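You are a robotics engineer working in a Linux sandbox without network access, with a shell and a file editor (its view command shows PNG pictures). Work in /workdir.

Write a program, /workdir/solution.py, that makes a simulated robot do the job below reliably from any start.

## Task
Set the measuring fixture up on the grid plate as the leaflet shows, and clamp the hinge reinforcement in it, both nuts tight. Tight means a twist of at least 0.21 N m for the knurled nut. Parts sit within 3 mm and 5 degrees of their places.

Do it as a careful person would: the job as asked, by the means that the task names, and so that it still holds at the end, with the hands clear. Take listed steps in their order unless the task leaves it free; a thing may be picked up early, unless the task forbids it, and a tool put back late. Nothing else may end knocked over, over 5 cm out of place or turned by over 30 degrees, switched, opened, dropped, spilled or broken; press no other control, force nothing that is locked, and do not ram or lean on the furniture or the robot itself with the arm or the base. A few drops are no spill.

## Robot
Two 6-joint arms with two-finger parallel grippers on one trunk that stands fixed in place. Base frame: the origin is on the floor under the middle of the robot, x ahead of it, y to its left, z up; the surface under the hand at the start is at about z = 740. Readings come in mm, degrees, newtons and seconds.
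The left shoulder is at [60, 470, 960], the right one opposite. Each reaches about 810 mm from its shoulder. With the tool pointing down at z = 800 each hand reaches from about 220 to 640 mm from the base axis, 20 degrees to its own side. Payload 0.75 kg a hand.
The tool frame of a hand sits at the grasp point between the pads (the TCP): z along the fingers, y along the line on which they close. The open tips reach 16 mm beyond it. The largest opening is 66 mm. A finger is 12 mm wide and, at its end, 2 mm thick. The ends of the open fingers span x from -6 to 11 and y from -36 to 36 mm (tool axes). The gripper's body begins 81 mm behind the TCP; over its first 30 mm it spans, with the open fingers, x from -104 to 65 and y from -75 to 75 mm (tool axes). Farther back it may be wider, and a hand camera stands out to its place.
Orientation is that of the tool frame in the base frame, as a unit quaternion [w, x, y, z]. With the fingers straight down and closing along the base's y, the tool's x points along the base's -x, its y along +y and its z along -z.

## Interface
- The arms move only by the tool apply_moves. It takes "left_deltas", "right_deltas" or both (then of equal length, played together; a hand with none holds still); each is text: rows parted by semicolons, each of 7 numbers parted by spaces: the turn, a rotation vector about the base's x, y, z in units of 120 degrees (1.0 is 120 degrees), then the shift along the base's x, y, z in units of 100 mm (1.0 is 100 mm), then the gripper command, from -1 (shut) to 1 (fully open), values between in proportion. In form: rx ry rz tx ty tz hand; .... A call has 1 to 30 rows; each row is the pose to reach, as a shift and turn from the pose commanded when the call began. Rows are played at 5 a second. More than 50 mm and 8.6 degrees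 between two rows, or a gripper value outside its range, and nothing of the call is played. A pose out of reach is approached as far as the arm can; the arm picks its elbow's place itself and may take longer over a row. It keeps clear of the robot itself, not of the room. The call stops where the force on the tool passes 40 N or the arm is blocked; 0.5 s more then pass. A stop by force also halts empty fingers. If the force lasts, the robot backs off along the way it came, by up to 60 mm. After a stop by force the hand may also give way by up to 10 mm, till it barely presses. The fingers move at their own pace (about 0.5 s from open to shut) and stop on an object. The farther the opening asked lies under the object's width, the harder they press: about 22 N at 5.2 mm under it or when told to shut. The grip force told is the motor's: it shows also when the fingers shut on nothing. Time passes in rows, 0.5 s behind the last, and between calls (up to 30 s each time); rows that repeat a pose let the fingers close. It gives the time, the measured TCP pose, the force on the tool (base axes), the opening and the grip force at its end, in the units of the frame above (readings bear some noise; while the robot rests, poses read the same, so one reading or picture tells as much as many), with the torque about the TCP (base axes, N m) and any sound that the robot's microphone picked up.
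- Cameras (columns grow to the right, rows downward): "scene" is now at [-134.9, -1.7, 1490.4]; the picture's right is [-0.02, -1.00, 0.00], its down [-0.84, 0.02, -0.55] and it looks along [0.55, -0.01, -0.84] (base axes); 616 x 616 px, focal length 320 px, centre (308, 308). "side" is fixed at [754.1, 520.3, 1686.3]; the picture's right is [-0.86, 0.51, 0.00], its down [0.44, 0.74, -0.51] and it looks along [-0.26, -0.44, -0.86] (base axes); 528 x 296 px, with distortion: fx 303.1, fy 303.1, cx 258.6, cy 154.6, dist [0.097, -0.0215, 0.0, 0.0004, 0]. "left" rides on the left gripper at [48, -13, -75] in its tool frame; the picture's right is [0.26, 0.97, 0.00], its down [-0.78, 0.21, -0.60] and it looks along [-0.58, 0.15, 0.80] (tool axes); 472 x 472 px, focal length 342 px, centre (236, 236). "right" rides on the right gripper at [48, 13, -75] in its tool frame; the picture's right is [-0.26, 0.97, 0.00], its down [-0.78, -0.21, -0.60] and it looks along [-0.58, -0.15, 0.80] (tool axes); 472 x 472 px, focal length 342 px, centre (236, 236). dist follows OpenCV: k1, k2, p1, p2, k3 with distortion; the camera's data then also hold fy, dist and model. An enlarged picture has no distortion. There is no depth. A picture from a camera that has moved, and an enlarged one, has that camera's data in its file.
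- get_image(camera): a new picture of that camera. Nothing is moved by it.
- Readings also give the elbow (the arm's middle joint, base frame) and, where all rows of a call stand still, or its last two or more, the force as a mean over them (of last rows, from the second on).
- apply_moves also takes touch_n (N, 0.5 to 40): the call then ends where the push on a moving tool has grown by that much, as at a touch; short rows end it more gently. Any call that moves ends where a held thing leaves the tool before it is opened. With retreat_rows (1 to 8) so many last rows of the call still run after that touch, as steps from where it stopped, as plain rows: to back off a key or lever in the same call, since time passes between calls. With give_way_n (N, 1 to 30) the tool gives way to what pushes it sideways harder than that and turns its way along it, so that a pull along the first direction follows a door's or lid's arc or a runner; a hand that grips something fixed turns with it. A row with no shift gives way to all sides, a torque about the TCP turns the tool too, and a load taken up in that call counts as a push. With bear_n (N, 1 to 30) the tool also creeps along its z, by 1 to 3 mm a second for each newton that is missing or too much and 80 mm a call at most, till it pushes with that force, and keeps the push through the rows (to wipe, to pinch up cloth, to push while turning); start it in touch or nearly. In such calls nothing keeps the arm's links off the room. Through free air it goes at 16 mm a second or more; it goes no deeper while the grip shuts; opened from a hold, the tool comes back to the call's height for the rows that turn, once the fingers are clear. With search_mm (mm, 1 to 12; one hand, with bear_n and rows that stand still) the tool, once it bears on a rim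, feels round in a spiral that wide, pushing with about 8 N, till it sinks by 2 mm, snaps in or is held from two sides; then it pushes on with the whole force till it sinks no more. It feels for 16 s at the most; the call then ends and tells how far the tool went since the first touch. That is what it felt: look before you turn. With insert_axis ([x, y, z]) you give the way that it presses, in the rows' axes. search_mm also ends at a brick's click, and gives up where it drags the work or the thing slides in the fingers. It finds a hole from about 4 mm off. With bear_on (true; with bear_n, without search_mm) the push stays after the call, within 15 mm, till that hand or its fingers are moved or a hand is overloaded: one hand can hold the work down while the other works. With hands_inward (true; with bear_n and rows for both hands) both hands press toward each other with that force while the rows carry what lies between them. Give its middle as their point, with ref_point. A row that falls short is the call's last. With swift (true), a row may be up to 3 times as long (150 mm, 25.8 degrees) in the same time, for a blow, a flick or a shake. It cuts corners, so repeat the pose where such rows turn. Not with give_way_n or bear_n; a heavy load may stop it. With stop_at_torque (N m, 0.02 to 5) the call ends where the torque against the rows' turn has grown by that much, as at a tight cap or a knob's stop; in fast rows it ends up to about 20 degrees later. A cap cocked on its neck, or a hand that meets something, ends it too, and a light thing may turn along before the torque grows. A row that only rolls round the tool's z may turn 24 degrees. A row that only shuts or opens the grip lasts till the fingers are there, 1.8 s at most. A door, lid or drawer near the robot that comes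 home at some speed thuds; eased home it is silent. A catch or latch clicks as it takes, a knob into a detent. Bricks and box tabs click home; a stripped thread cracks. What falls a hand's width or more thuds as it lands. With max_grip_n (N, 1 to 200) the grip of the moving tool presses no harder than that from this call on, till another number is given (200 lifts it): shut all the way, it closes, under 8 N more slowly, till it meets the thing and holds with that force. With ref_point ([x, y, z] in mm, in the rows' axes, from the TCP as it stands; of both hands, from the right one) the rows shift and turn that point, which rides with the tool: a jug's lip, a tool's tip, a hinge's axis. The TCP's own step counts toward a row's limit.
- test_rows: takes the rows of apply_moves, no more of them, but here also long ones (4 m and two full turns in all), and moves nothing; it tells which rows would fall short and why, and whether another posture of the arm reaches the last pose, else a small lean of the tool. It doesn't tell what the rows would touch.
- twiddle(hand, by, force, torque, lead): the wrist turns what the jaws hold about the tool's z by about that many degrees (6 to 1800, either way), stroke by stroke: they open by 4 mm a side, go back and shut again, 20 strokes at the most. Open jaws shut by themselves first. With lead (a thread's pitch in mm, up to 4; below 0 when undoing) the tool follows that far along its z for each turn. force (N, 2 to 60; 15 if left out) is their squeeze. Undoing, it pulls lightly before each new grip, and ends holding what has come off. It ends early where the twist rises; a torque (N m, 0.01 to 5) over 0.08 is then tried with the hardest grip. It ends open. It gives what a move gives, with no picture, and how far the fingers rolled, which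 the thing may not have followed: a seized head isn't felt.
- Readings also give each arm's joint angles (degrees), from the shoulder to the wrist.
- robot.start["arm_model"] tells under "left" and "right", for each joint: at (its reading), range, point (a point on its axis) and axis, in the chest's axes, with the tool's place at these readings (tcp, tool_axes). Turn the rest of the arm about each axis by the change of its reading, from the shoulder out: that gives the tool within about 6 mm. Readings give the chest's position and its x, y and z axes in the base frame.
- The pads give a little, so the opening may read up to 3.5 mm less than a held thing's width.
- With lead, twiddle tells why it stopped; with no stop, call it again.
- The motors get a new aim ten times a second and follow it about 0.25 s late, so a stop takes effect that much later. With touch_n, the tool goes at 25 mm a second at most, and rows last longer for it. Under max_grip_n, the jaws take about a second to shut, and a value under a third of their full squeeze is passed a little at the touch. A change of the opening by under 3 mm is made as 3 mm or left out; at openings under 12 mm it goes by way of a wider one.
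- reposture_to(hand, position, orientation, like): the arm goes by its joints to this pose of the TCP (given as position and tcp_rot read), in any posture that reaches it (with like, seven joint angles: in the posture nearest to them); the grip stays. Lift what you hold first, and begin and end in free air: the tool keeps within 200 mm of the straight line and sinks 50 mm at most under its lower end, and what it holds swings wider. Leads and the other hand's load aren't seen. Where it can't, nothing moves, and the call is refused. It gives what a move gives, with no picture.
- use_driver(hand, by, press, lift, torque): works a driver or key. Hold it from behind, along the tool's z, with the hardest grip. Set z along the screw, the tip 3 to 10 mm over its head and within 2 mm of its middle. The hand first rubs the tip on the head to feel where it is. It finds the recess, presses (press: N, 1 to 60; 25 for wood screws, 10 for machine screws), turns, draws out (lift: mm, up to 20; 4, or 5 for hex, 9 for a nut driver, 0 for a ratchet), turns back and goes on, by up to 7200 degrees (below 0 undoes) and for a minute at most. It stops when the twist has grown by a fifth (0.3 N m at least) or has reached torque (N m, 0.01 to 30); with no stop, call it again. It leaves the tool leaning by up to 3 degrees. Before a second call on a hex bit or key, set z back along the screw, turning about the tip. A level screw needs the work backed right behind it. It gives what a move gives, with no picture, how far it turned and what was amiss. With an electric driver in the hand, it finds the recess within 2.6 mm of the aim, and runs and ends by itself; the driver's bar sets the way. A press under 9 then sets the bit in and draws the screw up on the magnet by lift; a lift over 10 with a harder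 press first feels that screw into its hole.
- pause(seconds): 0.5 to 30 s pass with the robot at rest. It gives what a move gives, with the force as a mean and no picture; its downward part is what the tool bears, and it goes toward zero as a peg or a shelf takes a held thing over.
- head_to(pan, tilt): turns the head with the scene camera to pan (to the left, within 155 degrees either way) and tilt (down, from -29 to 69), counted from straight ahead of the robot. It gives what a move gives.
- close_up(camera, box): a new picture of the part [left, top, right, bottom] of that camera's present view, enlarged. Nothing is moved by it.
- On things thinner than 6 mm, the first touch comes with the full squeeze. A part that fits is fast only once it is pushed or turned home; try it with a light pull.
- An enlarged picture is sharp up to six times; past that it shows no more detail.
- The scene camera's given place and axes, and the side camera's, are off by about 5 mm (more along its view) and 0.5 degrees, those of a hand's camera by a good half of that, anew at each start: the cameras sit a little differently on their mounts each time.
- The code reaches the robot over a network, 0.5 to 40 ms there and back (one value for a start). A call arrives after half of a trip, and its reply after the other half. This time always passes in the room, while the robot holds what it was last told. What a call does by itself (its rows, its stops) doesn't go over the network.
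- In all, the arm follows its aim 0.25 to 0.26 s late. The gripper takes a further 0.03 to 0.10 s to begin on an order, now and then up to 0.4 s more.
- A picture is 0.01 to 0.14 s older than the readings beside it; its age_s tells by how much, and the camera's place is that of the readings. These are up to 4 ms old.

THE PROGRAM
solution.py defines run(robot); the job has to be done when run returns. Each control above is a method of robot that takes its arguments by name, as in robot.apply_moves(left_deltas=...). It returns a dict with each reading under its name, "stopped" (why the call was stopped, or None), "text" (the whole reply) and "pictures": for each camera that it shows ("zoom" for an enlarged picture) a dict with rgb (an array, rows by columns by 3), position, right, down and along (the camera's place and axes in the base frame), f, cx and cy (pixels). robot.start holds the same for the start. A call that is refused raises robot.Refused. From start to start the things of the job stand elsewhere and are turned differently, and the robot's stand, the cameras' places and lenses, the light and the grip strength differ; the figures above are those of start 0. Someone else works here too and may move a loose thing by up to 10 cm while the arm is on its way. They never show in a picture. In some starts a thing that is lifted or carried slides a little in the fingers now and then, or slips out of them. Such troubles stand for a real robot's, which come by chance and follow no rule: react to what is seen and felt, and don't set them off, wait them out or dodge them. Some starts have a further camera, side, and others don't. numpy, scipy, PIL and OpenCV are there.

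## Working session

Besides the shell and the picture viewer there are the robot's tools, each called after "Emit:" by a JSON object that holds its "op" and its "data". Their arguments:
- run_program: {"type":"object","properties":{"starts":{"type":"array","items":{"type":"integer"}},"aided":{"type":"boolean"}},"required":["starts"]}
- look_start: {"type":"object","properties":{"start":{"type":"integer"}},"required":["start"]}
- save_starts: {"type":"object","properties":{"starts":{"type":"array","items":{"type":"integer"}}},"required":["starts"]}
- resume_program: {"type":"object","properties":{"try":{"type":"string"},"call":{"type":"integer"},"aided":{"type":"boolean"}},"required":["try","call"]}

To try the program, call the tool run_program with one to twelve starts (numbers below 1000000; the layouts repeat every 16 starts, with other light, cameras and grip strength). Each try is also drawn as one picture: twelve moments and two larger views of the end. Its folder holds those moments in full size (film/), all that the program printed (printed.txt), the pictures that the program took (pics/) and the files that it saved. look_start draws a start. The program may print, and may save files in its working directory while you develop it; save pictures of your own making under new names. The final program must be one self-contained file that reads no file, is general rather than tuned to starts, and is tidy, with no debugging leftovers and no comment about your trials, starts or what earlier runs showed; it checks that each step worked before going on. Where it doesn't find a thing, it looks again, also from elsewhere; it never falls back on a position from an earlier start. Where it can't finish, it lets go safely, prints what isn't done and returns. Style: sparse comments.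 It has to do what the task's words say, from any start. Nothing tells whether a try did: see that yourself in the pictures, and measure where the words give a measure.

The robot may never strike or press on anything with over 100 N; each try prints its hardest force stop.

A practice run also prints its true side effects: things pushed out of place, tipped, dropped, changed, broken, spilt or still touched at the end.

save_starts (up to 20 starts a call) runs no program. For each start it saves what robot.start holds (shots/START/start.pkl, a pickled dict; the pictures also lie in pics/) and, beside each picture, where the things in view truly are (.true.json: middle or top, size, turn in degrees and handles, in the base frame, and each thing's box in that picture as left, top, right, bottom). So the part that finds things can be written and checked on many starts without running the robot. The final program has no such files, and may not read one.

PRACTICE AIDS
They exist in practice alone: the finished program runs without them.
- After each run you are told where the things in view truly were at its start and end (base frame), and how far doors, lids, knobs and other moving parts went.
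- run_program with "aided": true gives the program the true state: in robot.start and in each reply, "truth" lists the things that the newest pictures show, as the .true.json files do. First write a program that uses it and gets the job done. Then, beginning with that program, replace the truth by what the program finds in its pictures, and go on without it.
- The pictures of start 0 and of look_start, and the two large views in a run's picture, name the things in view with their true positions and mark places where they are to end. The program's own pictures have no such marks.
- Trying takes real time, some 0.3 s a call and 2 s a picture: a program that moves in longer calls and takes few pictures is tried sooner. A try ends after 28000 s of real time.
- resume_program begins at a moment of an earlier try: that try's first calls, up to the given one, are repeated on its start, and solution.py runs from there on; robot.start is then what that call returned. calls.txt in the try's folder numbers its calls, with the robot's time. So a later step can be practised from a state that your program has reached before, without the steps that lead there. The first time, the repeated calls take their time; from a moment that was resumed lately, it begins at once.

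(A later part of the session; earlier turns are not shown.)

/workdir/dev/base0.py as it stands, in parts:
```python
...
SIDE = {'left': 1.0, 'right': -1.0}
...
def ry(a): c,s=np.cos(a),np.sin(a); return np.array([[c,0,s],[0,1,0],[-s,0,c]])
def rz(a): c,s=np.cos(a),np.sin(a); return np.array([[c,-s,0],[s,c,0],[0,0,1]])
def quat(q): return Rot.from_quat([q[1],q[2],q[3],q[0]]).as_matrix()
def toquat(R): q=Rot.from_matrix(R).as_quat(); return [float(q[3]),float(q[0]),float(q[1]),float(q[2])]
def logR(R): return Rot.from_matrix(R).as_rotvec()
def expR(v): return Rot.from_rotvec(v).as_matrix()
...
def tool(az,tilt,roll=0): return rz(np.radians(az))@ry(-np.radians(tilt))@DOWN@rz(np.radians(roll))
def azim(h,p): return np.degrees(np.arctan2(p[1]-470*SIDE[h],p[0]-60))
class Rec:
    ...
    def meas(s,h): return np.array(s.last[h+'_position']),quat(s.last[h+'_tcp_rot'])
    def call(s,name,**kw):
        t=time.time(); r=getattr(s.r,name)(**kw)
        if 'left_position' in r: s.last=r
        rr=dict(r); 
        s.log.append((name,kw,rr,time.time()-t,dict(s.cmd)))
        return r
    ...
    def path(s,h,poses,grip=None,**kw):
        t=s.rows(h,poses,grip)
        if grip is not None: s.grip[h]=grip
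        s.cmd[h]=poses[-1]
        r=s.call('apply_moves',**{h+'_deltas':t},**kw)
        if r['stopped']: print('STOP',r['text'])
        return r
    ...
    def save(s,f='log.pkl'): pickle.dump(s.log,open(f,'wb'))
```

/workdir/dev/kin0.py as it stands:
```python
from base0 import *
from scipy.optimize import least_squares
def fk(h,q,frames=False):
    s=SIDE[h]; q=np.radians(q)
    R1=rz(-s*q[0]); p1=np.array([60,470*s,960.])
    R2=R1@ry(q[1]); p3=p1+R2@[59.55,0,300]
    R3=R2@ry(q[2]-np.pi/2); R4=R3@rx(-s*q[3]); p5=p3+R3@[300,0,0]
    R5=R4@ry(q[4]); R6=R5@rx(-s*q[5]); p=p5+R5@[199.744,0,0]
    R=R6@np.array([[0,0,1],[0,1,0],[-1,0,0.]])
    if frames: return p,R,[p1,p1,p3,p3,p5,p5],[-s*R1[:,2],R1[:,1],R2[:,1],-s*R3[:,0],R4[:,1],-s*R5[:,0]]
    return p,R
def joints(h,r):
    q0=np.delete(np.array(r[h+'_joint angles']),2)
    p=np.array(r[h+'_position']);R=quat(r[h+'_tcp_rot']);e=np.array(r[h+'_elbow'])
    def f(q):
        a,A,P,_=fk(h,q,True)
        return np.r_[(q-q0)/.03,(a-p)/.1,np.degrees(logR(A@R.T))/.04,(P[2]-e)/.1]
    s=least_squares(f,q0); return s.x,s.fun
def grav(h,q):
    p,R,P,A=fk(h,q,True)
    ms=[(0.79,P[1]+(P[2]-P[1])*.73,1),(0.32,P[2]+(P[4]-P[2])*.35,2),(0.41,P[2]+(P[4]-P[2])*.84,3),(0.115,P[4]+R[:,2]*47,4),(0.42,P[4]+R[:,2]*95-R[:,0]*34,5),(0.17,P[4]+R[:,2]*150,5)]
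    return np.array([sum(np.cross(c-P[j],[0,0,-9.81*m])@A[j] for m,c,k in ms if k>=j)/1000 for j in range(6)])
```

```bash
cd /workdir; cat > dev/an3.py <<'EOF'
import sys; sys.path.insert(0,'dev')
from kin0 import *
ALL=sum([pickle.load(open(run+'/pnp.pkl','rb')) for run in sys.argv[1:]],[])
M={h:(np.mean([quat(x['last'][h+'_tcp_rot']).T@(x['c0']-x['last'][h+'_position']) for x in ALL if x['h']==h],0),Rot.from_matrix([quat(x['last'][h+'_tcp_rot']).T@x['R0'] for x in ALL if x['h']==h]).mean().as_matrix()) for h in SIDE}
for h in SIDE: print(np.round(M[h][0],2).tolist(),np.round(M[h][1],4).tolist())
for run in sys.argv[1:]:
    D=pickle.load(open(run+'/pnp.pkl','rb'))
    d=[x for x in D if x['n']>=9]
    for x in d:
        h=x['h'];q0,res=joints(x['h'],x['last']); x['q0']=q0
        def g(q):
            p,R=fk(h,q); return np.r_[p+R@M[h][0]-x['c0'],200*logR(R@M[h][1]@x['R0'].T)]
        x['q']=least_squares(g,q0).x; x['g']=grav(h,x['q'])
    def f(V):
        out=[]; w=V[24:30]
        for x in d:
            h=x['h']; v=V[:12] if h=='left' else V[12:24]; mc,mR=M[h]
            p,R=fk(h,x['q']+v[:6]+V[30:36]*x['g']); c=p+R@(mc+v[6:9]); Rc=R@expR(np.radians(v[9:12]))@mR
            W=rz(np.radians(w[5])); c=W@(c-[530,0,760])+[530,0,760]+w[:3]; Rc=W@Rc
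            out.append(np.r_[(c-x['c'])/.2,np.degrees(logR(Rc@x['R'].T))/.04])
        pr=np.array([3]*6+[3]*3+[.3]*3)
        return np.r_[np.ravel(out),V[:12]/pr,V[12:24]/pr,w/[8,8,8,1,1,.6],V[30:36]/1]
    s=least_squares(f,np.zeros(36)); r=s.fun[:6*len(d)].reshape(-1,6)*([.2]*3+[.04]*3); v=s.x
    print(run,'rms',r.std(0),'\n',v[:12],'\n',v[12:24],'\n',v[24:])
    if run!=sys.argv[1]:
        for x,rr in zip(d,r): print(x['h'],x['n'],rr,x['q']-x['q0'],x['q']/(360/4096))
EOF
python3 dev/an3.py runs/003_start0 runs/003_start1
```

```text
[48.42, -12.25, -74.78] [[0.2557, -0.7759, -0.5767], [0.9668, 0.2056, 0.1519], [0.0007, -0.5964, 0.8027]]
[47.64, 12.91, -74.3] [[-0.2566, -0.776, -0.5762], [0.9665, -0.2063, -0.1525], [-0.0005, -0.596, 0.803]]
runs/003_start0 rms [0.24 0.21 0.29 0.04 0.04 0.04] 
 [-0.15 -0.13 -0.24  1.79 -1.82  0.25  2.69  1.   -2.13  0.12 -0.14 -0.02] 
 [-0.34 -0.03 -0.52 -0.53  0.76 -2.06 -1.01 -2.09  0.47 -0.   -0.44 -0.01] 
 [ 0.7  13.41 -0.31  0.   -0.    0.05 -0.   -0.01  0.13  0.14  0.05 -1.29]
runs/003_start1 rms [0.31 0.36 0.52 0.06 0.04 0.06] 
 [-0.92 -0.38  0.24  3.87  0.04  0.59  0.75  1.26 -2.13  0.19  0.07 -0.02] 
 [-0.46 -0.27  1.16 -0.54  1.35  1.03 -1.83 -1.42 -0.21 -0.13  0.1   0.02] 
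 [-1.39  3.91 -0.9   0.   -0.    0.66 -0.    0.01 -0.16  0.16  0.12 -1.06]
left 20 [ 0.04  0.01 -0.38 -0.05 -0.02  0.05] [ 0.07  0.17 -0.13 -0.03 -0.11 -0.03] [ 422.78  108.45 1200.83   20.15  605.19  -70.68]
left 14 [-0.03  0.04 -0.5   0.06  0.04 -0.05] [ 0.    0.1  -0.08  0.02  0.   -0.01] [ 488.06  149.97 1144.82   12.79  613.06 -237.72]
left 11 [ 0.38 -0.75 -0.6  -0.    0.04 -0.02] [ 0.02  0.31 -0.51 -0.02  0.23  0.13] [544.   400.61 674.6  -11.26 871.42  87.86]
left 19 [-0.31  0.34 -0.13 -0.03 -0.01  0.12] [-0.04  0.06 -0.11  0.02  0.01  0.01] [ 400.7   173.63 1148.6    -0.77  694.07 -151.8 ]
left 12 [ 0.03 -0.39  0.27 -0.05 -0.08 -0.07] [ 0.    0.01  0.01  0.13 -0.05 -0.07] [ 368.    -69.11 1438.57  427.29  369.3  -659.33]
left 13 [ 0.39  0.43  0.88 -0.11  0.01  0.1 ] [ 0.03  0.03 -0.05  0.04  0.    0.05] [ 258.99  213.96 1232.61  429.67  358.21 -711.55]
left 9 [-0.57  0.84 -0.47 -0.05 -0.04  0.05] [-0.07 -0.07  0.17  0.27 -0.09 -0.25] [ 368.17   41.93 1397.27  449.66  393.57 -785.55]
left 16 [ 0.3   0.44 -0.28  0.04  0.02  0.1 ] [ 0.02  0.07 -0.09 -0.08  0.03  0.06] [ 434.14  109.03 1302.71   32.95  457.9   -76.86]
left 13 [ 0.3   0.16  0.27  0.1   0.01 -0.03] [-0.    0.09 -0.1  -0.02 -0.01  0.02] [ 369.39  298.46  988.42  122.93  615.45 -528.01]
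left 11 [-0.56 -0.64 -0.86  0.08 -0.1  -0.  ] [ 0.01  0.09 -0.21 -0.05  0.08  0.08] [ 634.71  255.64  959.73 -114.3   659.27  361.69]
left 13 [-0.48 -0.25 -0.3  -0.04 -0.04 -0.07] [ 0.02  0.15 -0.25  0.01  0.1   0.01] [482.77 447.1  605.52  -0.74 949.77  50.38]
left 10 [ 0.27  0.06  0.18 -0.   -0.01  0.03] [-0.07  0.06  0.06  0.6  -0.06 -0.5 ] [  358.02    68.37  1389.05   541.69   280.49 -1022.84]
left 13 [ 0.35 -0.16  0.01  0.07  0.02 -0.04] [ 0.03  0.08 -0.13 -0.07  0.03  0.13] [ 463.83   42.82 1327.2   185.06  352.76 -300.94]
left 12 [-0.28 -0.13  1.28  0.1   0.04 -0.08] [-0.03 -0.08  0.1   0.02 -0.09 -0.09] [ 322.21  361.6   755.39   81.19  838.78 -838.38]
left 9 [ 0.16 -0.04  0.66  0.    0.07 -0.03] [-0.01  0.13 -0.23 -0.04  0.13  0.05] [ 388.65  488.05  569.27   33.77  909.29 -360.09]
right 15 [ 0.21  0.18 -0.47 -0.02  0.03  0.05] [-0.09  0.09 -0.22  0.02  0.13 -0.07] [ 469.53  525.2   589.78   58.22  864.66 -335.6 ]
right 9 [-0.2   0.2   0.02 -0.    0.01 -0.01] [ 0.03  0.1  -0.25 -0.07  0.15  0.07] [604.   431.37 659.53 -26.34 895.85 302.36]
right 22 [-0.21 -0.11 -0.06  0.04 -0.    0.05] [-0.1  -0.03 -0.   -0.02 -0.02 -0.03] [ 547.42  370.22  815.75   40.58  805.07 -216.37]
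right 13 [ 0.03 -0.08 -0.04 -0.06 -0.08 -0.02] [-0.01  0.05 -0.1  -0.11  0.04  0.07] [593.05 347.79 759.92 -12.78 752.32 142.91]
right 9 [ 0.16 -0.15  0.52  0.04  0.04 -0.09] [-0.02 -0.02 -0.06 -0.09  0.08  0.11] [614.31 458.56 572.78  21.95 975.37 389.27]
```

```bash
cd /workdir; cat >> dev/kin0.py <<'EOF'
def ik(h,p,R):
    s=SIDE[h]; w=np.asarray(p)-199.744*R[:,2]-[60,470*s,960]
    az=np.arctan2(w[1],w[0]); r=np.hypot(w[0],w[1]); d=np.hypot(r,w[2]); a=np.hypot(59.55,300); b=300.
    c=(d*d-a*a-b*b)/(2*a*b)
    if abs(c)>1: return None
    e=np.arccos(c); k=np.arctan2(59.55,300)
    q2=np.arctan2(r,w[2])-np.arctan2(b*np.sin(e),a+b*np.cos(e))-k; q3=e+k
    M=(rz(az)@ry(q2+q3-np.pi/2)).T@R@np.array([[0,0,-1],[0,1,0],[1,0,0.]])
    q5=np.arccos(np.clip(M[0,0],-1,1)); q4=np.arctan2(M[1,0],-M[2,0]); q6=np.arctan2(M[0,1],M[0,2])
    return np.degrees([-s*az,q2,q3,-s*q4,q5,-s*q6])
CAMP={h:np.array([48.,-12.6*SIDE[h],-74.6]) for h in SIDE}
def camrot(h):
    s=SIDE[h]; R=np.array([[0.2561*s,-0.776,-0.5764],[0.9666,0.206*s,0.1524*s],[0,-0.5962,0.8028]]); u,_,v=np.linalg.svd(R); return u@v
CAMR={h:camrot(h) for h in SIDE}
def look(h,target,dist,az,el,flip=False):
    a=np.array([np.cos(np.radians(el))*np.cos(np.radians(az)),np.cos(np.radians(el))*np.sin(np.radians(az)),-np.sin(np.radians(el))])
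    r=np.cross([0,0,1.],a); r/=np.linalg.norm(r)
    if flip: r=-r
    Rc=np.column_stack([r,np.cross(a,r),a]); R=Rc@CAMR[h].T
    return np.asarray(target)-a*dist-R@CAMP[h],R
class J(Rec):
    def sync(s,h,q):
        p,R=fk(h,q); r=s.call('reposture_to',hand=h,position=[float(x) for x in p],orientation=toquat(R),like=[float(x) for x in np.insert(q,2,0)])
        s.cmd[h]=(p,R); s.qc=getattr(s,'qc',{}); s.qc[h]=np.array(q,float); return r
    def goq(s,h,q,hold=0,grip=None,**kw):
        q0=s.qc[h]; q=np.array(q,float); n=1
        while True:
            P=[fk(h,q0+(q-q0)*k/n) for k in range(n+1)]
            if all(np.linalg.norm(a[0]-b[0])<42 and np.degrees(np.linalg.norm(logR(a[1]@b[1].T)))<7.5 for a,b in zip(P,P[1:])) and abs(q-q0).max()/n<10: break
            n+=1
        P=P[1:]+[P[-1]]*hold
        for k in range(0,len(P),30): r=s.path(h,P[k:k+30],grip,**kw)
        s.qc[h]=q; return r
    def zoom(s,h,X,mag):
        p,R=s.meas(h); Y=(R@CAMR[h]).T@(np.array(X)-p-R@CAMP[h]); u=236+341.6*Y[:2]/Y[2]; w=236/mag
        u=np.clip(u,w,472-w)
        return s.call('close_up',camera=h,box=[float(u[0]-w),float(u[1]-w),float(u[0]+w),float(u[1]+w)])
EOF
(cat dev/base0.py; tail -n +2 dev/kin0.py) > solution.py; cat >> solution.py <<'EOF'
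def run(robot):
    b=J(robot); rng=np.random.default_rng(1)
    park={h:ik(h,[300,400*SIDE[h],1000],tool(0,0)) for h in SIDE}
    for h in SIDE: print(b.sync(h,park[h])['text'][:60])
    for h in SIDE:
        sg=SIDE[h]; b.log.append(('mark','friction '+h,{},0,None))
        for k in range(9):
            while True:
                p=np.array([rng.uniform(330,560),sg*rng.uniform(0,500),rng.uniform(900,960)])
                q=ik(h,p,tool(azim(h,p)+rng.uniform(-30,30),rng.uniform(0,45)))
                if q is not None and q[2]>55 and q[4]>20: break
            b.goq(h,q)
            for j in range(3):
                sgn=rng.choice([-1,1],6) if j!=1 else -sgn
                q=q+sgn*np.array([2,3,3,4,4,4]); b.goq(h,q); b.log.append(('fr',(h,q,sgn),b.last,0,None))
            b.call('pause',seconds=1); b.log.append(('fr2',(h,q,sgn),b.last,0,None))
        b.goq(h,park[h])
    h='right'
    for e in (60,50,45,40,35,30,25,20,15,20,30,40):
        q=np.array([10,80-e/2-11,e,0,50,0]); q[1]-=5
        r=b.goq(h,q); print(e,r['stopped'],r[h+'_joint angles'],r[h+'_wrist_force'],r['text'][:150] if not r['text'].startswith('t:') else '')
        if r['stopped']: b.sync(h,park[h]); b.sync(h,q*[1,1,1,1,1,1]+[0,-5,15,0,0,0])
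    b.sync(h,park[h])
    b.save()
EOF
python3 - <<'EOF'
import sys; sys.path.insert(0,'/workdir/dev')
from kin0 import *
for h in SIDE:
    q=np.array([20,10,80,30,40,-70.]); print(ik(h,*fk(h,q)))
EOF
```

```text
[ 20.  10.  80.  30.  40. -70.]
[ 20.  10.  80.  30.  40. -70.]
```

Emit:
{"op": "run_program", "data": {"starts": [0,3,7,9]}}

```text
start 0: the program ran to its end; ended at 130 s after 107 calls; force stops 0; side effects: none; picture: runs/004_start0/film.png
truly, at the start (base frame, mm): short gold column middle [726.0, 355.0, 762.0], turned 174.0 degrees; locating pin middle [376.0, 129.0, 757.0], turned -74.0 degrees; short gold column middle [688.0, 270.0, 762.0], turned 30.0 degrees; rest pad middle [588.0, 386.0, 750.0], turned 179.0 degrees; tall blue column middle [542.0, 159.0, 772.0], turned -159.0 degrees; locating pin middle [432.0, 390.0, 757.0], turned -25.0 degrees; tall blue column middle [518.0, 214.0, 772.0], turned -121.0 degrees; rest pad middle [413.0, 14.0, 750.0], turned 127.0 degrees; reference sphere middle [281.0, 221.0, 776.0], turned -102.0 degrees; reference sphere middle [278.0, 139.0, 776.0], turned -32.0 degrees; hinge reinforcement middle [580.0, -472.0, 755.0], turned 84.0 degrees; short black spacer middle [392.0, -200.0, 761.0], turned -140.0 degrees; clamp finger middle [463.0, -251.0, 745.0], turned 115.0 degrees; long white spacer middle [283.0, -97.0, 771.0], turned -120.0 degrees; clamp finger middle [721.0, -328.0, 745.0], turned -61.0 degrees; knurled nut middle [484.0, -372.0, 748.0], turned 100.0 degrees
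truly, at the end (base frame, mm): short gold column middle [726.0, 355.0, 762.0], turned 174.0 degrees; locating pin middle [376.0, 129.0, 757.0], turned -74.0 degrees; short gold column middle [688.0, 270.0, 762.0], turned 30.0 degrees; rest pad middle [588.0, 386.0, 750.0], turned 179.0 degrees; tall blue column middle [542.0, 159.0, 772.0], turned -159.0 degrees; locating pin middle [432.0, 390.0, 757.0], turned -25.0 degrees; tall blue column middle [518.0, 214.0, 772.0], turned -121.0 degrees; rest pad middle [413.0, 14.0, 750.0], turned 127.0 degrees; reference sphere middle [281.0, 221.0, 776.0], turned -102.0 degrees; reference sphere middle [278.0, 139.0, 776.0], turned -32.0 degrees; hinge reinforcement middle [580.0, -472.0, 755.0], turned 84.0 degrees; short black spacer middle [392.0, -200.0, 761.0], turned -140.0 degrees; clamp finger middle [463.0, -251.0, 745.0], turned 115.0 degrees; long white spacer middle [283.0, -97.0, 771.0], turned -120.0 degrees; clamp finger middle [721.0, -328.0, 745.0], turned -61.0 degrees; knurled nut middle [484.0, -372.0, 748.0], turned 100.0 degrees
t: 1.5
left_position: [300.5, 398.5, 995.0]
left_tcp_rot: [-
t: 3.3
left_position: [300.1, 398.9, 994.5]
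left_tcp_rot: [-
60 None [10.0, 34.1, 0.0, 61.2, 0.1, 50.5, -0.1] [-19.4, -3.2, -2.9] 
50 None [9.9, 39.6, 0.0, 50.3, 0.2, 50.8, -0.3] [-25.9, -4.1, -5.9] 
45 None [9.9, 42.0, 0.0, 45.6, 0.2, 50.8, -0.3] [-26.0, -5.5, -4.5] 
40 None [9.9, 44.3, 0.0, 41.2, 0.3, 50.4, -0.3] [-26.6, -4.4, -5.1] 
35 None [9.9, 46.9, 0.0, 35.8, 0.1, 50.4, -0.3] [-29.2, -5.8, -5.5] 
30 None [9.9, 49.7, 0.0, 30.2, 0.3, 50.7, -0.3] [-31.2, -5.0, -8.0] 
25 None [9.9, 52.4, 0.0, 24.9, 0.2, 51.0, -0.3] [-21.9, -3.9, -3.4] 
20 None [9.9, 54.0, 0.0, 21.7, 0.0, 50.1, -0.3] [-24.0, -4.5, -5.5] 
15 None [9.9, 56.6, 0.0, 16.6, 0.0, 50.0, -0.2] [-16.6, -3.6, -2.2] 
20 None [9.9, 57.1, 0.0, 17.7, 0.0, 51.8, -0.2] [13.7, 2.1, 2.4] 
30 None [9.9, 51.9, 0.0, 30.3, -0.1, 50.1, -0.2] [36.7, 5.9, 5.9] 
40 None [9.9, 47.0, 0.0, 40.4, 0.0, 49.9, -0.2] [34.7, 5.7, 3.8]

start 3: the program ran to its end; ended at 133 s after 109 calls; force stops 1, the hardest at 40 N; side effects: none; picture: runs/004_start3/film.png
truly, at the start (base frame, mm): short gold column middle [388.0, 56.0, 762.0], turned -31.0 degrees; locating pin middle [679.0, 129.0, 757.0], turned 66.0 degrees; short gold column middle [519.0, 376.0, 762.0], turned 169.0 degrees; rest pad middle [398.0, 344.0, 750.0], turned 173.0 degrees; tall blue column middle [409.0, 150.0, 772.0], turned -136.0 degrees; locating pin middle [697.0, 175.0, 757.0], turned -11.0 degrees; tall blue column middle [653.0, 367.0, 772.0], turned -6.0 degrees; rest pad middle [668.0, 283.0, 750.0], turned 98.0 degrees; reference sphere middle [677.0, -38.0, 776.0], turned 75.0 degrees; reference sphere middle [271.0, 12.0, 776.0], turned 103.0 degrees; hinge reinforcement middle [677.0, -470.0, 755.0], turned 89.0 degrees; short black spacer middle [430.0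, -269.0, 761.0], turned 119.0 degrees; clamp finger middle [463.0, -472.0, 745.0], turned -101.0 degrees; long white spacer middle [322.0, -170.0, 771.0], turned 18.0 degrees; clamp finger middle [483.0, -333.0, 745.0], turned -131.0 degrees; knurled nut middle [321.0, -85.0, 748.0], turned 165.0 degrees
truly, at the end (base frame, mm): short gold column middle [388.0, 56.0, 762.0], turned -31.0 degrees; locating pin middle [679.0, 129.0, 757.0], turned 66.0 degrees; short gold column middle [519.0, 376.0, 762.0], turned 169.0 degrees; rest pad middle [398.0, 344.0, 750.0], turned 173.0 degrees; tall blue column middle [409.0, 150.0, 772.0], turned -136.0 degrees; locating pin middle [697.0, 175.0, 757.0], turned -11.0 degrees; tall blue column middle [653.0, 367.0, 772.0], turned -6.0 degrees; rest pad middle [668.0, 283.0, 750.0], turned 98.0 degrees; reference sphere middle [677.0, -38.0, 776.0], turned 75.0 degrees; reference sphere middle [271.0, 12.0, 776.0], turned 103.0 degrees; hinge reinforcement middle [677.0, -470.0, 755.0], turned 89.0 degrees; short black spacer middle [430.0, -269.0, 761.0], turned 119.0 degrees; clamp finger middle [463.0, -472.0, 745.0], turned -101.0 degrees; long white spacer middle [322.0, -170.0, 771.0], turned 18.0 degrees; clamp finger middle [483.0, -333.0, 745.0], turned -131.0 degrees; knurled nut middle [321.0, -85.0, 748.0], turned 165.0 degrees
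t: 1.7
left_position: [301.2, 398.0, 994.7]
left_tcp_rot: [-
t: 3.2
left_position: [300.7, 398.4, 994.2]
left_tcp_rot: [-
60 None [10.1, 34.5, 0.0, 60.4, 0.0, 51.2, 0.2] [-22.5, -4.1, -3.1] 
50 None [10.1, 39.6, 0.0, 50.5, 0.0, 50.7, 0.1] [-27.2, -4.2, -5.6] 
45 None [10.1, 41.9, 0.0, 46.0, 0.1, 50.2, 0.1] [-29.9, -4.6, -4.5] 
40 None [10.1, 45.0, 0.0, 39.9, 0.0, 50.8, 0.1] [-32.2, -5.9, -7.7] 
35 None [10.1, 47.3, 0.0, 35.1, 0.1, 50.8, 0.1] [-33.6, -5.6, -9.2] 
30 None [10.1, 49.8, 0.0, 30.2, -0.1, 50.6, 0.0] [-34.3, -5.2, -8.1] 
25 None [10.1, 52.8, 0.0, 24.3, 0.1, 51.2, 0.0] [-30.8, -4.8, -6.5] 
20 None [10.1, 55.7, 0.0, 18.5, 0.0, 51.4, -0.1] [-23.9, -3.6, -4.5] 
15 None [10.1, 57.4, 0.0, 14.5, 0.2, 50.8, -0.1] [-12.4, -1.2, -0.5] 
20 None [10.0, 57.2, 0.0, 20.1, 0.2, 50.2, -0.2] [28.6, 5.8, 1.9] 
STOP t: 125.0
left_position: [298.9, 399.3, 996.3]
left_tcp_rot: [-0.007, 0.003, 1.0, 0.002]
left_wrist_force: [4.7, -1.5, 3.1]
left_moment: [0.13, 0.36, 0.01]
left_finger_gap: 66.0
left_grasp_force: 0.1
left_joint angles: [16.5, -18.8, 0.0, 121.8, 0.0, 77.9, 16.2]
left_elbow: [21.0, 480.9, 1263.0]
right_position: [767.1, -344.0, 1004.0]
right_tcp_rot: [0.404, -0.081, 0.91, 0.037]
right_wrist_force: [17.8, 2.9, 4.9]
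right_moment: [-0.12, 0.54, 0.0]
right_finger_gap: 66.0
right_grasp_force: 0.0
right_joint angles: [10.0, 52.0, 0.0, 30.3, 0.3, 49.9, -0.3]
right_elbow: [328.9, -422.2, 1098.1]
right joints allow a turn about the tool's z of: [170.0, -170.0]
chest position: [0.1, 0.0, 959.9]
chest axes: [[1.0, 0.0, 0.0], [0.0, 1.0, 0.0], [0.0, 0.0, 1.0]]
head pan, tilt: [-2.5, 53.4]
stops so far: 1, the hardest at 40 N
stopped in row 2 (right hand): the force on the tool passed its limit at 40 N (the readings are from after the stop); the commanded pose is now the measured one
30 stopped in row 2 (right hand): the force on the tool passed its limit at 40 N (the readings are from after the stop); the commanded pose is now the measured one [10.0, 52.0, 0.0, 30.3, 0.3, 49.9, -0.3] [17.8, 2.9, 4.9] 
40 None [10.1, 44.6, 0.0, 41.6, -0.1, 50.1, 0.1] [-24.8, -4.7, -6.0]

start 7: the program ran to its end; ended at 128 s after 107 calls; force stops 0; side effects: none; picture: runs/004_start7/film.png
truly, at the start (base frame, mm): short gold column middle [583.0, 333.0, 762.0], turned 53.0 degrees; locating pin middle [404.0, 155.0, 757.0], turned 178.0 degrees; short gold column middle [369.0, -181.0, 762.0], turned 138.0 degrees; rest pad middle [701.0, 249.0, 750.0], turned -106.0 degrees; tall blue column middle [556.0, 70.0, 772.0], turned -27.0 degrees; locating pin middle [408.0, -77.0, 757.0], turned -143.0 degrees; tall blue column middle [326.0, -40.0, 772.0], turned 150.0 degrees; rest pad middle [400.0, 323.0, 750.0], turned 42.0 degrees; reference sphere middle [682.0, -97.0, 776.0], turned 131.0 degrees; reference sphere middle [306.0, 209.0, 776.0], turned 143.0 degrees; hinge reinforcement middle [621.0, -490.0, 755.0], turned 106.0 degrees; short black spacer middle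 [485.0, -617.0, 761.0], turned 39.0 degrees; clamp finger middle [351.0, -269.0, 745.0], turned -17.0 degrees; long white spacer middle [401.0, -335.0, 771.0], turned -33.0 degrees; clamp finger middle [421.0, -498.0, 745.0], turned 51.0 degrees; knurled nut middle [606.0, -318.0, 748.0], turned -148.0 degrees
truly, at the end (base frame, mm): short gold column middle [583.0, 333.0, 762.0], turned 53.0 degrees; locating pin middle [404.0, 155.0, 757.0], turned 178.0 degrees; short gold column middle [369.0, -181.0, 762.0], turned 138.0 degrees; rest pad middle [701.0, 249.0, 750.0], turned -106.0 degrees; tall blue column middle [556.0, 70.0, 772.0], turned -27.0 degrees; locating pin middle [408.0, -77.0, 757.0], turned -143.0 degrees; tall blue column middle [326.0, -40.0, 772.0], turned 150.0 degrees; rest pad middle [400.0, 323.0, 750.0], turned 42.0 degrees; reference sphere middle [682.0, -97.0, 776.0], turned 131.0 degrees; reference sphere middle [306.0, 209.0, 776.0], turned 143.0 degrees; hinge reinforcement middle [621.0, -490.0, 755.0], turned 106.0 degrees; short black spacer middle [485.0, -617.0, 761.0], turned 39.0 degrees; clamp finger middle [351.0, -269.0, 745.0], turned -17.0 degrees; long white spacer middle [401.0, -335.0, 771.0], turned -33.0 degrees; clamp finger middle [421.0, -498.0, 745.0], turned 51.0 degrees; knurled nut middle [606.0, -318.0, 748.0], turned -148.0 degrees
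t: 1.8
left_position: [300.3, 398.6, 994.8]
left_tcp_rot: [-
t: 3.5
left_position: [300.0, 399.5, 994.4]
left_tcp_rot: [-
60 None [10.3, 34.2, 0.0, 61.0, 0.0, 50.3, 0.6] [-14.5, -2.3, -0.3] 
50 None [10.3, 39.0, 0.0, 51.4, -0.2, 50.2, 0.5] [-25.2, -5.7, -4.5] 
45 None [10.2, 41.4, 0.0, 46.5, -0.1, 50.2, 0.3] [-28.5, -4.2, -4.9] 
40 None [10.1, 44.5, 0.0, 40.5, 0.1, 50.5, 0.1] [-30.2, -4.0, -7.3] 
35 None [10.0, 46.8, 0.0, 35.9, 0.1, 50.5, 0.1] [-30.1, -4.7, -5.7] 
30 None [10.0, 49.9, 0.0, 29.7, 0.1, 51.1, 0.1] [-32.4, -5.7, -7.0] 
25 None [10.0, 52.9, 0.0, 23.4, 0.1, 51.5, 0.1] [-4.9, -1.6, 2.6] 
20 None [10.0, 54.8, 0.0, 20.0, 0.0, 51.0, 0.1] [-22.2, -4.6, -3.4] 
15 None [10.0, 57.2, 0.0, 15.1, 0.0, 50.9, 0.1] [-11.9, -2.5, 0.6] 
20 None [10.0, 57.1, 0.0, 19.2, -0.1, 50.6, 0.1] [22.3, 4.1, 1.8] 
30 None [10.0, 52.6, 0.0, 29.3, -0.1, 50.4, 0.1] [37.4, 7.9, 2.4] 
40 None [10.0, 47.0, 0.0, 40.0, 0.0, 50.0, 0.0] [34.1, 6.0, 2.1]

start 9: the program ran to its end; ended at 130 s after 107 calls; force stops 0; side effects: none; picture: runs/004_start9/film.png
truly, at the start (base frame, mm): short gold column middle [266.0, 361.0, 762.0], turned 75.0 degrees; locating pin middle [479.0, 145.0, 757.0], turned 49.0 degrees; short gold column middle [410.0, 152.0, 762.0], turned -116.0 degrees; rest pad middle [696.0, 294.0, 750.0], turned 157.0 degrees; tall blue column middle [785.0, 306.0, 772.0], turned -24.0 degrees; locating pin middle [670.0, 70.0, 757.0], turned -28.0 degrees; tall blue column middle [366.0, 246.0, 772.0], turned -104.0 degrees; rest pad middle [566.0, 421.0, 750.0], turned 88.0 degrees; reference sphere middle [517.0, 251.0, 776.0], turned -122.0 degrees; reference sphere middle [619.0, 396.0, 751.0], turned -178.0 degrees; hinge reinforcement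 middle [705.0, -381.0, 755.0], turned 58.0 degrees; short black spacer middle [337.0, -156.0, 761.0], turned -11.0 degrees; clamp finger middle [338.0, -475.0, 745.0], turned 100.0 degrees; long white spacer middle [554.0, -323.0, 771.0], turned 5.0 degrees; clamp finger middle [372.0, -425.0, 745.0], turned -93.0 degrees; knurled nut middle [269.0, -170.0, 748.0], turned 117.0 degrees
truly, at the end (base frame, mm): short gold column middle [266.0, 361.0, 762.0], turned 75.0 degrees; locating pin middle [479.0, 145.0, 757.0], turned 49.0 degrees; short gold column middle [410.0, 152.0, 762.0], turned -116.0 degrees; rest pad middle [696.0, 294.0, 750.0], turned 157.0 degrees; tall blue column middle [785.0, 306.0, 772.0], turned -24.0 degrees; locating pin middle [670.0, 70.0, 757.0], turned -28.0 degrees; tall blue column middle [366.0, 246.0, 772.0], turned -104.0 degrees; rest pad middle [566.0, 421.0, 750.0], turned 88.0 degrees; reference sphere middle [517.0, 251.0, 776.0], turned -122.0 degrees; reference sphere middle [619.0, 396.0, 751.0], turned -178.0 degrees; hinge reinforcement middle [705.0, -381.0, 755.0], turned 58.0 degrees; short black spacer middle [337.0, -156.0, 761.0], turned -11.0 degrees; clamp finger middle [338.0, -475.0, 745.0], turned 100.0 degrees; long white spacer middle [554.0, -323.0, 771.0], turned 5.0 degrees; clamp finger middle [372.0, -425.0, 745.0], turned -93.0 degrees; knurled nut middle [269.0, -170.0, 748.0], turned 117.0 degrees
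t: 1.5
left_position: [300.3, 398.0, 995.4]
left_tcp_rot: [-
t: 3.4
left_position: [299.5, 398.8, 994.5]
left_tcp_rot: [-
60 None [10.3, 33.7, 0.0, 61.8, -0.1, 50.2, 0.7] [-19.5, -3.2, -2.1] 
50 None [10.2, 38.7, 0.0, 52.1, 0.2, 49.9, 0.0] [-24.4, -3.6, -4.6] 
45 None [10.2, 41.2, 0.0, 47.0, 0.0, 50.1, -0.1] [-24.3, -4.7, -4.8] 
40 None [10.2, 43.6, 0.0, 42.5, 0.0, 49.6, -0.1] [-26.2, -4.0, -4.8] 
35 None [10.2, 46.8, 0.0, 35.9, 0.1, 50.3, -0.1] [-30.9, -5.0, -8.5] 
30 None [10.1, 49.4, 0.0, 31.0, 0.0, 50.6, 0.0] [-28.1, -5.5, -4.4] 
25 None [10.1, 51.3, 0.0, 27.3, -0.2, 50.0, 0.2] [-28.2, -3.8, -4.8] 
20 None [10.1, 53.5, 0.0, 22.5, -0.1, 49.7, 0.1] [-14.4, -1.2, 0.0] 
15 None [10.1, 57.2, 0.0, 14.7, -0.1, 50.7, 0.1] [-10.7, -2.2, 0.1] 
20 None [10.1, 58.8, 0.0, 16.4, -0.1, 52.2, 0.1] [17.8, 3.4, -3.0] 
30 None [10.1, 52.5, 0.0, 30.1, -0.1, 50.2, 0.1] [7.0, 0.0, -5.7] 
40 None [10.1, 47.2, 0.0, 39.4, -0.1, 50.4, 0.0] [32.6, 5.3, 2.0]
```

```bash
cd /workdir; ls -l --time-style=full-iso runs/004*/solution.py runs/004*/log.pkl
```

```text
-rw-r--r-- 1 agent agent 3216932 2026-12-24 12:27:35.411479840 +0000 runs/004_start0/log.pkl
-rw-r--r-- 1 agent agent    7072 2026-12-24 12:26:10.425806325 +0000 runs/004_start0/solution.py
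-rw-r--r-- 1 agent agent 3221766 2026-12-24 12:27:39.302421033 +0000 runs/004_start3/log.pkl
-rw-r--r-- 1 agent agent    7072 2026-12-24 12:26:12.620445835 +0000 runs/004_start3/solution.py
-rw-r--r-- 1 agent agent 3217165 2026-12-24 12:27:37.418420964 +0000 runs/004_start7/log.pkl
-rw-r--r-- 1 agent agent    7072 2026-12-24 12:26:11.657371992 +0000 runs/004_start7/solution.py
-rw-r--r-- 1 agent agent 3217172 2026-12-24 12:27:39.118421026 +0000 runs/004_start9/log.pkl
-rw-r--r-- 1 agent agent    7072 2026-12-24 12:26:13.414190127 +0000 runs/004_start9/solution.py
```

```bash
cd /workdir; cat > dev/an4.py <<'EOF'
import sys; sys.path.insert(0,'dev')
from kin0 import *
np.set_printoptions(precision=3)
rows=[]
for run in sys.argv[1:]:
  L=pickle.load(open(run+'/log.pkl','rb'))
  for h in SIDE:
    d=[];cr=[]
    for n,k,r,t,c in L:
        if n in('fr','fr2') and k[0]==h:
            q=joints(h,r)[0]
            if n=='fr2': cr.append((q-d[-1][4])*k[2]); continue
            p,R,P,A=fk(h,q,True); F=np.array(r[h+'_wrist_force']);M=np.array(r[h+'_moment'])
            tau=np.array([A[j]@(np.cross(p-P[j],F)/1000+M) for j in range(6)])
            d.append((k[1]-q,k[2],grav(h,q),tau,q))
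    lag,sg,g,tau,q=map(np.array,zip(*d)); rows.append((lag,sg,g,tau))
    o=[]
    for j in range(6):
        A=np.column_stack([sg[:,j],g[:,j]] if j in(1,2,3,4) else [sg[:,j]]); s=np.linalg.lstsq(A,lag[:,j],rcond=None)[0]
        o.append('%s %.2f'%(np.round(s,2),np.std(lag[:,j]-A@s)))
    print(run[-7:],h[0],' | '.join(o),'creep',np.round(np.mean(cr,0),2))
lag,sg,g,tau=[np.concatenate(x) for x in zip(*rows)]
for j in range(6):
    A=np.column_stack([sg[:,j],sg[:,j]*abs(g[:,j]),g[:,j],np.ones(len(g))]); s=np.linalg.lstsq(A,lag[:,j],rcond=None)[0]
    B=np.column_stack([tau[:,j],g[:,j],np.ones(len(g))]); s2=np.linalg.lstsq(B,lag[:,j],rcond=None)[0]
    print(j,s,np.std(lag[:,j]-A@s).round(3),'| from tau',s2,np.std(lag[:,j]-B@s2).round(3),'fric',np.mean(tau[:,j]*sg[:,j]).round(2),np.std(tau[:,j]*sg[:,j]).round(2))
EOF
python3 dev/an4.py runs/004*
```

```text
_start0 l [0.14] 0.19 | [ 1.07 -0.19] 0.25 | [ 0.58 -0.09] 0.24 | [ 0.18 -1.68] 0.25 | [ 0.29 -0.57] 0.24 | [0.26] 0.40 creep [0.1  0.13 0.22 0.16 0.21 0.17]
_start0 r [0.31] 0.19 | [ 0.93 -0.2 ] 0.23 | [ 0.47 -0.1 ] 0.29 | [ 0.3  -1.02] 0.41 | [ 0.42 -0.49] 0.18 | [0.38] 0.52 creep [0.1  0.13 0.13 0.28 0.15 0.11]
_start3 l [0.21] 0.09 | [ 1.13 -0.21] 0.16 | [ 0.6  -0.12] 0.19 | [ 0.31 -0.51] 0.14 | [ 0.4  -0.14] 0.16 | [0.25] 0.20 creep [0.07 0.14 0.19 0.13 0.16 0.09]
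_start3 r [0.22] 0.11 | [ 0.93 -0.19] 0.14 | [ 0.58 -0.1 ] 0.15 | [ 0.33 -1.47] 0.30 | [ 0.41 -0.43] 0.17 | [0.35] 0.38 creep [0.08 0.13 0.16 0.26 0.2  0.18]
_start7 l [0.21] 0.17 | [ 1.09 -0.2 ] 0.26 | [ 0.55 -0.1 ] 0.35 | [ 0.3  -0.59] 0.26 | [ 0.46 -0.11] 0.27 | [0.28] 0.34 creep [0.06 0.13 0.2  0.13 0.18 0.09]
_start7 r [0.25] 0.17 | [ 1.05 -0.19] 0.18 | [ 0.51 -0.08] 0.15 | [ 0.3  -0.78] 0.26 | [ 0.26 -0.81] 0.18 | [0.25] 0.36 creep [0.1  0.08 0.17 0.11 0.18 0.07]
_start9 l [0.23] 0.20 | [ 1.01 -0.2 ] 0.24 | [ 0.46 -0.11] 0.36 | [ 0.23 -1.1 ] 0.20 | [ 0.33 -0.25] 0.28 | [0.25] 0.35 creep [0.04 0.08 0.17 0.2  0.18 0.2 ]
_start9 r [0.21] 0.25 | [ 0.9  -0.18] 0.18 | [ 0.51 -0.15] 0.32 | [ 0.36 -0.61] 0.32 | [ 0.33 -0.35] 0.31 | [0.18] 0.42 creep [0.08 0.07 0.14 0.26 0.12 0.1 ]
0 [0.222 0.    0.    0.011] 0.189 | from tau [-0.26   0.     0.015] 0.263 fric -0.26 0.41
1 [ 0.562  0.088 -0.198  0.025] 0.186 | from tau [-0.261 -0.222  0.25 ] 0.841 fric -1.41 1.95
2 [ 0.792 -0.073  0.138 -0.843] 0.278 | from tau [-0.137 -0.293  0.645] 0.298 fric -3.56 1.29
3 [ 0.316 -0.202 -0.965 -0.021] 0.291 | from tau [ 0.419 -1.54  -0.025] 0.394 fric 0.05 0.25
4 [ 0.362 -0.007 -0.517  0.032] 0.249 | from tau [ 0.051 -1.58   0.374] 0.416 fric 0.29 1.94
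5 [ 0.306 -6.943 -3.849  0.036] 0.391 | from tau [ 0.543 -6.465  0.028] 0.475 fric 0.0 0.06
```

```bash
cd /workdir; cat > dev/an5.py <<'EOF'
import sys; sys.path.insert(0,'dev')
from kin0 import *
L=pickle.load(open(sys.argv[1]+'/log.pkl','rb'))
h=sys.argv[2]
for n,k,r,t,c in L:
    if n in('fr','fr2') and k[0]==h:
        q=joints(h,r)[0]; g=grav(h,q)
        res=k[1]-q-k[2]*np.array([.22,.56+.088*g[1],.55,.3,.36,.3])-g*[0,-.198,-.1,-1,-.5,0]
        p,R=fk(h,q); p2,R2=fk(h,q+res)
        print(n.ljust(3),r['t'],k[2],res,p2-p,np.degrees(logR(R2@R.T)))
EOF
python3 dev/an5.py runs/004_start0 left
```

```text
fr  5.8 [ 1 -1 -1  1 -1 -1] [-0.03  0.13 -0.1  -0.27  0.32  0.28] [-0.46  1.02 -0.68] [0.19 0.32 0.2 ]
fr  6.8 [-1  1  1 -1  1  1] [-0.23  0.14 -0.08  0.37 -0.39 -0.28] [ 1.53  0.39 -0.36] [-0.31 -0.28  0.09]
fr  7.5 [ 1  1 -1 -1  1  1] [-0.13  0.37 -0.41  0.2   0.29 -0.4 ] [ 1.01  0.4  -0.66] [-0.06  0.31 -0.1 ]
fr2 9.0 [ 1  1 -1 -1  1  1] [-0.32  0.04  0.07  0.52 -0.27 -0.6 ] [ 0.13  0.65 -0.81] [-0.4  -0.01 -0.04]
fr  13.0 [ 1 -1 -1 -1  1 -1] [ 0.08 -0.08  0.18 -0.05 -0.15  0.3 ] [-0.63 -0.26 -0.23] [-0.07 -0.01  0.19]
fr  13.9 [-1  1  1  1 -1  1] [ 0.28  0.12 -0.13 -0.29  0.08  0.27] [-0.78 -1.49 -0.41] [ 0.2  -0.03 -0.12]
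fr  14.9 [ 1 -1 -1  1 -1 -1] [-0.1   0.03  0.04 -0.11  0.1   0.08] [ 0.35  1.18 -0.69] [0.16 0.1  0.12]
fr2 16.4 [ 1 -1 -1  1 -1 -1] [-0.12  0.15  0.15 -0.39  0.21  0.19] [ 0.24  2.39 -2.81] [0.55 0.25 0.16]
fr  19.7 [ 1 -1  1 -1 -1  1] [ 0.19  0.34 -0.22 -0.42 -0.12  0.34] [ 1.7  -0.49 -0.54] [ 0.22 -0.05 -0.1 ]
fr  20.4 [-1  1 -1  1  1 -1] [ 0.28  0.43 -0.17 -0.47 -0.16  0.84] [ 1.54 -0.83 -1.46] [0.09 0.01 0.27]
fr  21.1 [-1  1 -1 -1 -1  1] [ 0.31  0.37 -0.02 -0.64 -0.13  0.95] [ 0.8  -0.88 -2.01] [0.14 0.09 0.23]
fr2 22.6 [-1  1 -1 -1 -1  1] [ 0.39  0.22  0.21 -0.59 -0.04  0.97] [-0.65 -1.56 -2.56] [0.09 0.25 0.21]
fr  26.2 [ 1 -1 -1 -1 -1  1] [-0.18 -0.09  0.32  0.43 -0.02 -0.55] [-1.09  0.83 -1.1 ] [-0.13  0.17 -0.18]
fr  27.1 [-1  1  1  1  1 -1] [ 0.01  0.22  0.16 -0.11 -0.25 -0.03] [ 0.06  0.39 -2.62] [ 0.17  0.1  -0.  ]
fr  27.9 [ 1  1 -1  1  1 -1] [-0.1   0.17 -0.06  0.14 -0.12 -0.33] [ 0.87  0.28 -0.85] [-0.06 -0.07 -0.12]
fr2 29.4 [ 1  1 -1  1  1 -1] [-0.15  0.07  0.05 -0.07 -0.18  0.09] [ 0.86  1.35 -0.77] [ 0.05 -0.04  0.26]
fr  32.2 [ 1  1 -1  1  1  1] [ 0.03 -0.08  0.26 -0.03 -0.04  0.21] [-1.    0.36 -0.67] [0.1  0.12 0.17]
fr  33.0 [-1 -1  1 -1 -1 -1] [ 0.09 -0.02  0.01  0.35  0.04 -0.23] [-0.99 -1.66  0.06] [-0.27  0.18 -0.22]
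fr  33.8 [ 1 -1  1  1 -1 -1] [-0.09 -0.24  0.44  0.18 -0.09  0.02] [-1.31  0.98 -0.18] [-0.1   0.17  0.16]
fr2 35.3 [ 1 -1  1  1 -1 -1] [-0.14 -0.18  0.3   0.08  0.06  0.12] [-0.88  1.62 -0.05] [0.   0.21 0.28]
fr  38.1 [ 1 -1  1 -1  1  1] [ 0.19 -0.07 -0.14  0.31 -0.06  0.38] [ 0.5  -1.95  0.93] [-0.47 -0.23  0.28]
fr  38.9 [-1  1 -1  1 -1 -1] [ 0.53 -0.16 -0.25 -0.03  0.49  0.78] [-0.48 -2.21  1.79] [-0.17 -0.03  0.31]
fr  39.6 [-1  1 -1  1  1 -1] [ 0.47 -0.02 -0.14 -0.47  0.28  0.86] [-0.07 -1.01  0.85] [ 0.24 -0.06  0.19]
fr2 41.1 [-1  1 -1  1  1 -1] [ 0.68 -0.16 -0.   -0.65  0.24  1.1 ] [-0.66 -1.47  0.93] [ 0.32 -0.15  0.13]
fr  43.0 [-1 -1 -1  1  1 -1] [ 0.41 -0.   -0.35 -0.16  0.53  0.31] [-0.86 -1.78  1.69] [ 0.19  0.11 -0.15]
fr  43.7 [ 1  1  1 -1 -1  1] [ 0.26 -0.18  0.03 -0.08  0.13  0.25] [-1.07 -0.99  0.96] [ 0.03 -0.06 -0.04]
fr  44.5 [ 1  1  1 -1 -1  1] [ 0.13 -0.23  0.1   0.01  0.02  0.33] [-0.77 -0.47  0.89] [-0.09 -0.11  0.21]
fr2 46.0 [ 1  1  1 -1 -1  1] [-0.06 -0.32 -0.26  0.25  0.56 -0.06] [-0.28 -0.1   3.05] [-0.17  0.06  0.19]
fr  48.5 [ 1  1  1 -1  1  1] [ 0.14  0.08  0.01 -0.14 -0.18  0.28] [ 0.42 -0.76 -0.65] [ 0.1  -0.13  0.08]
fr  49.4 [-1 -1 -1  1 -1 -1] [ 0.04  0.32 -0.23  0.01  0.18 -0.04] [ 0.31 -0.4  -1.5 ] [ 0.04  0.27 -0.08]
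fr  50.1 [-1 -1  1  1 -1 -1] [ 0.05  0.04 -0.13  0.1   0.24  0.17] [-0.23 -0.74  0.23] [-0.12  0.16  0.14]
fr2 51.6 [-1 -1  1  1 -1 -1] [ 0.09  0.15 -0.28 -0.01  0.33  0.27] [ 0.13 -0.8   0.15] [-0.03  0.2   0.16]
fr  54.9 [ 1 -1  1 -1  1 -1] [-0.31 -0.32  0.55  0.33 -0.44 -0.41] [ 0.06  1.9  -0.17] [-0.32 -0.04  0.06]
fr  55.8 [-1  1 -1  1 -1  1] [-0.12 -0.14  0.55  0.09 -0.44 -0.31] [-0.42  1.46 -1.6 ] [-0.03 -0.07 -0.09]
fr  57.0 [ 1 -1 -1  1  1 -1] [-0.16  0.29  0.09 -0.26 -0.22 -0.11] [ 1.6   1.39 -2.9 ] [ 0.32 -0.07  0.02]
fr2 58.5 [ 1 -1 -1  1  1 -1] [-0.19  0.33  0.34 -0.23 -0.46 -0.09] [ 1.56  1.87 -4.48] [ 0.34 -0.02  0.13]
```

```bash
cd /workdir; (cat dev/base0.py; tail -n +2 dev/kin0.py) > solution.py; cat >> solution.py <<'EOF'
def run(robot):
    b=J(robot); rng=np.random.default_rng(1)
    park={h:ik(h,[300,400*SIDE[h],1000],tool(0,0)) for h in SIDE}
    for h in SIDE: b.sync(h,park[h])
    b.call('close_up',camera='scene',box=[240,200,380,300])
    def view(h,name,X,dist,daz,el,mag):
        p,R=look(h,X,dist,azim(h,X)+daz,el); q=ik(h,p,R)
        if q is None or q[2]<48 or q[4]<8 or p[2]<835: print('skip',name,p,q); return
        b.goq(h,q,hold=2); r=b.zoom(h,X,mag); b.log.append(('view',(h,name,X),r,0,b.last))
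    for h in SIDE:
        sg=SIDE[h]
        for (x,y,z,daz,tilt,roll) in [(430,120,900,0,10,0),(400,150,920,25,30,0),(420,60,930,-20,30,0),(480,150,900,0,10,-60),(380,0,950,0,10,50),(500,200,880,0,25,-40),(350,100,980,0,0,0)]:
            p=np.array([x,y*sg,z]); b.goq(h,ik(h,p,tool(azim(h,p)+daz*sg,tilt,roll*-sg*-1)),hold=2); b.call('get_image',camera=h)
        if h=='left':
            T=[('gold',[688,270,762],280,0,20,4),('gold',[688,270,780],330,0,40,6),('blue',[542,159,772],290,-10,20,4),('pad',[413,14,750],290,0,20,6),('pad',[413,14,750],230,0,55,6),('pin',[376,129,757],290,0,20,6),('sphere',[278,139,776],260,25,25,4),('studL',[610,56,800],300,0,15,3),('studL',[610,56,825],300,0,15,6),('hole',[508,55,760],240,0,45,6),('rack',[590,260,760],300,0,45,2),('rack2',[455,260,760],300,0,45,2)]
        else:
            T=[('black',[392,-200,761],290,0,22,5),('black',[392,-200,780],230,0,55,6),('white',[283,-97,771],260,0,25,4),('white',[283,-97,800],200,0,55,6),('nut',[484,-372,748],290,0,22,6),('nut',[484,-372,748],230,0,60,6),('finger',[463,-251,745],230,0,60,4),('finger',[463,-251,745],290,0,22,5),('studR',[610,-95,810],300,0,15,3),('studR',[610,-95,845],300,0,15,6),('hinge',[580,-472,755],250,0,55,1.5),('hinge',[580,-472,755],300,0,22,2),('hinge',[580,-472,755],300,45,25,2),('hinge',[580,-472,755],300,-45,25,2),('hinge',[580,-402,765],250,0,50,4),('hinge',[580,-542,745],250,0,50,4),('hinge',[580,-472,750],250,0,50,4)]
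        for t in T: view(h,*t)
        b.goq(h,park[h])
    b.goq('right',ik('right',[330,-330,960],tool(55,35)))
    for name,q,g in [('g1',tool(-35,0),1),('g2',tool(-35,0,90),1),('g3',tool(-35,0,90),-1),('g4',tool(-35,0,180),-1),('g5',tool(-35,0,-90),1),('g6',tool(-35,0,0),-1)]:
        X=np.array([450,170,920.]); qq=ik('left',X,q); qq[5]=np.clip(qq[5],-170,170)
        b.goq('left',qq,hold=3,grip=g); r=b.zoom('right',X+[0,0,70],2.2); b.log.append(('view',('right',name,X),r,0,b.last))
        r=b.zoom('right',X+[0,0,20],5); b.log.append(('view',('right',name,X),r,0,b.last))
        if name in('g1','g6'): b.call('get_image',camera='left')
    b.save()
EOF
```

```text
(no output)
```

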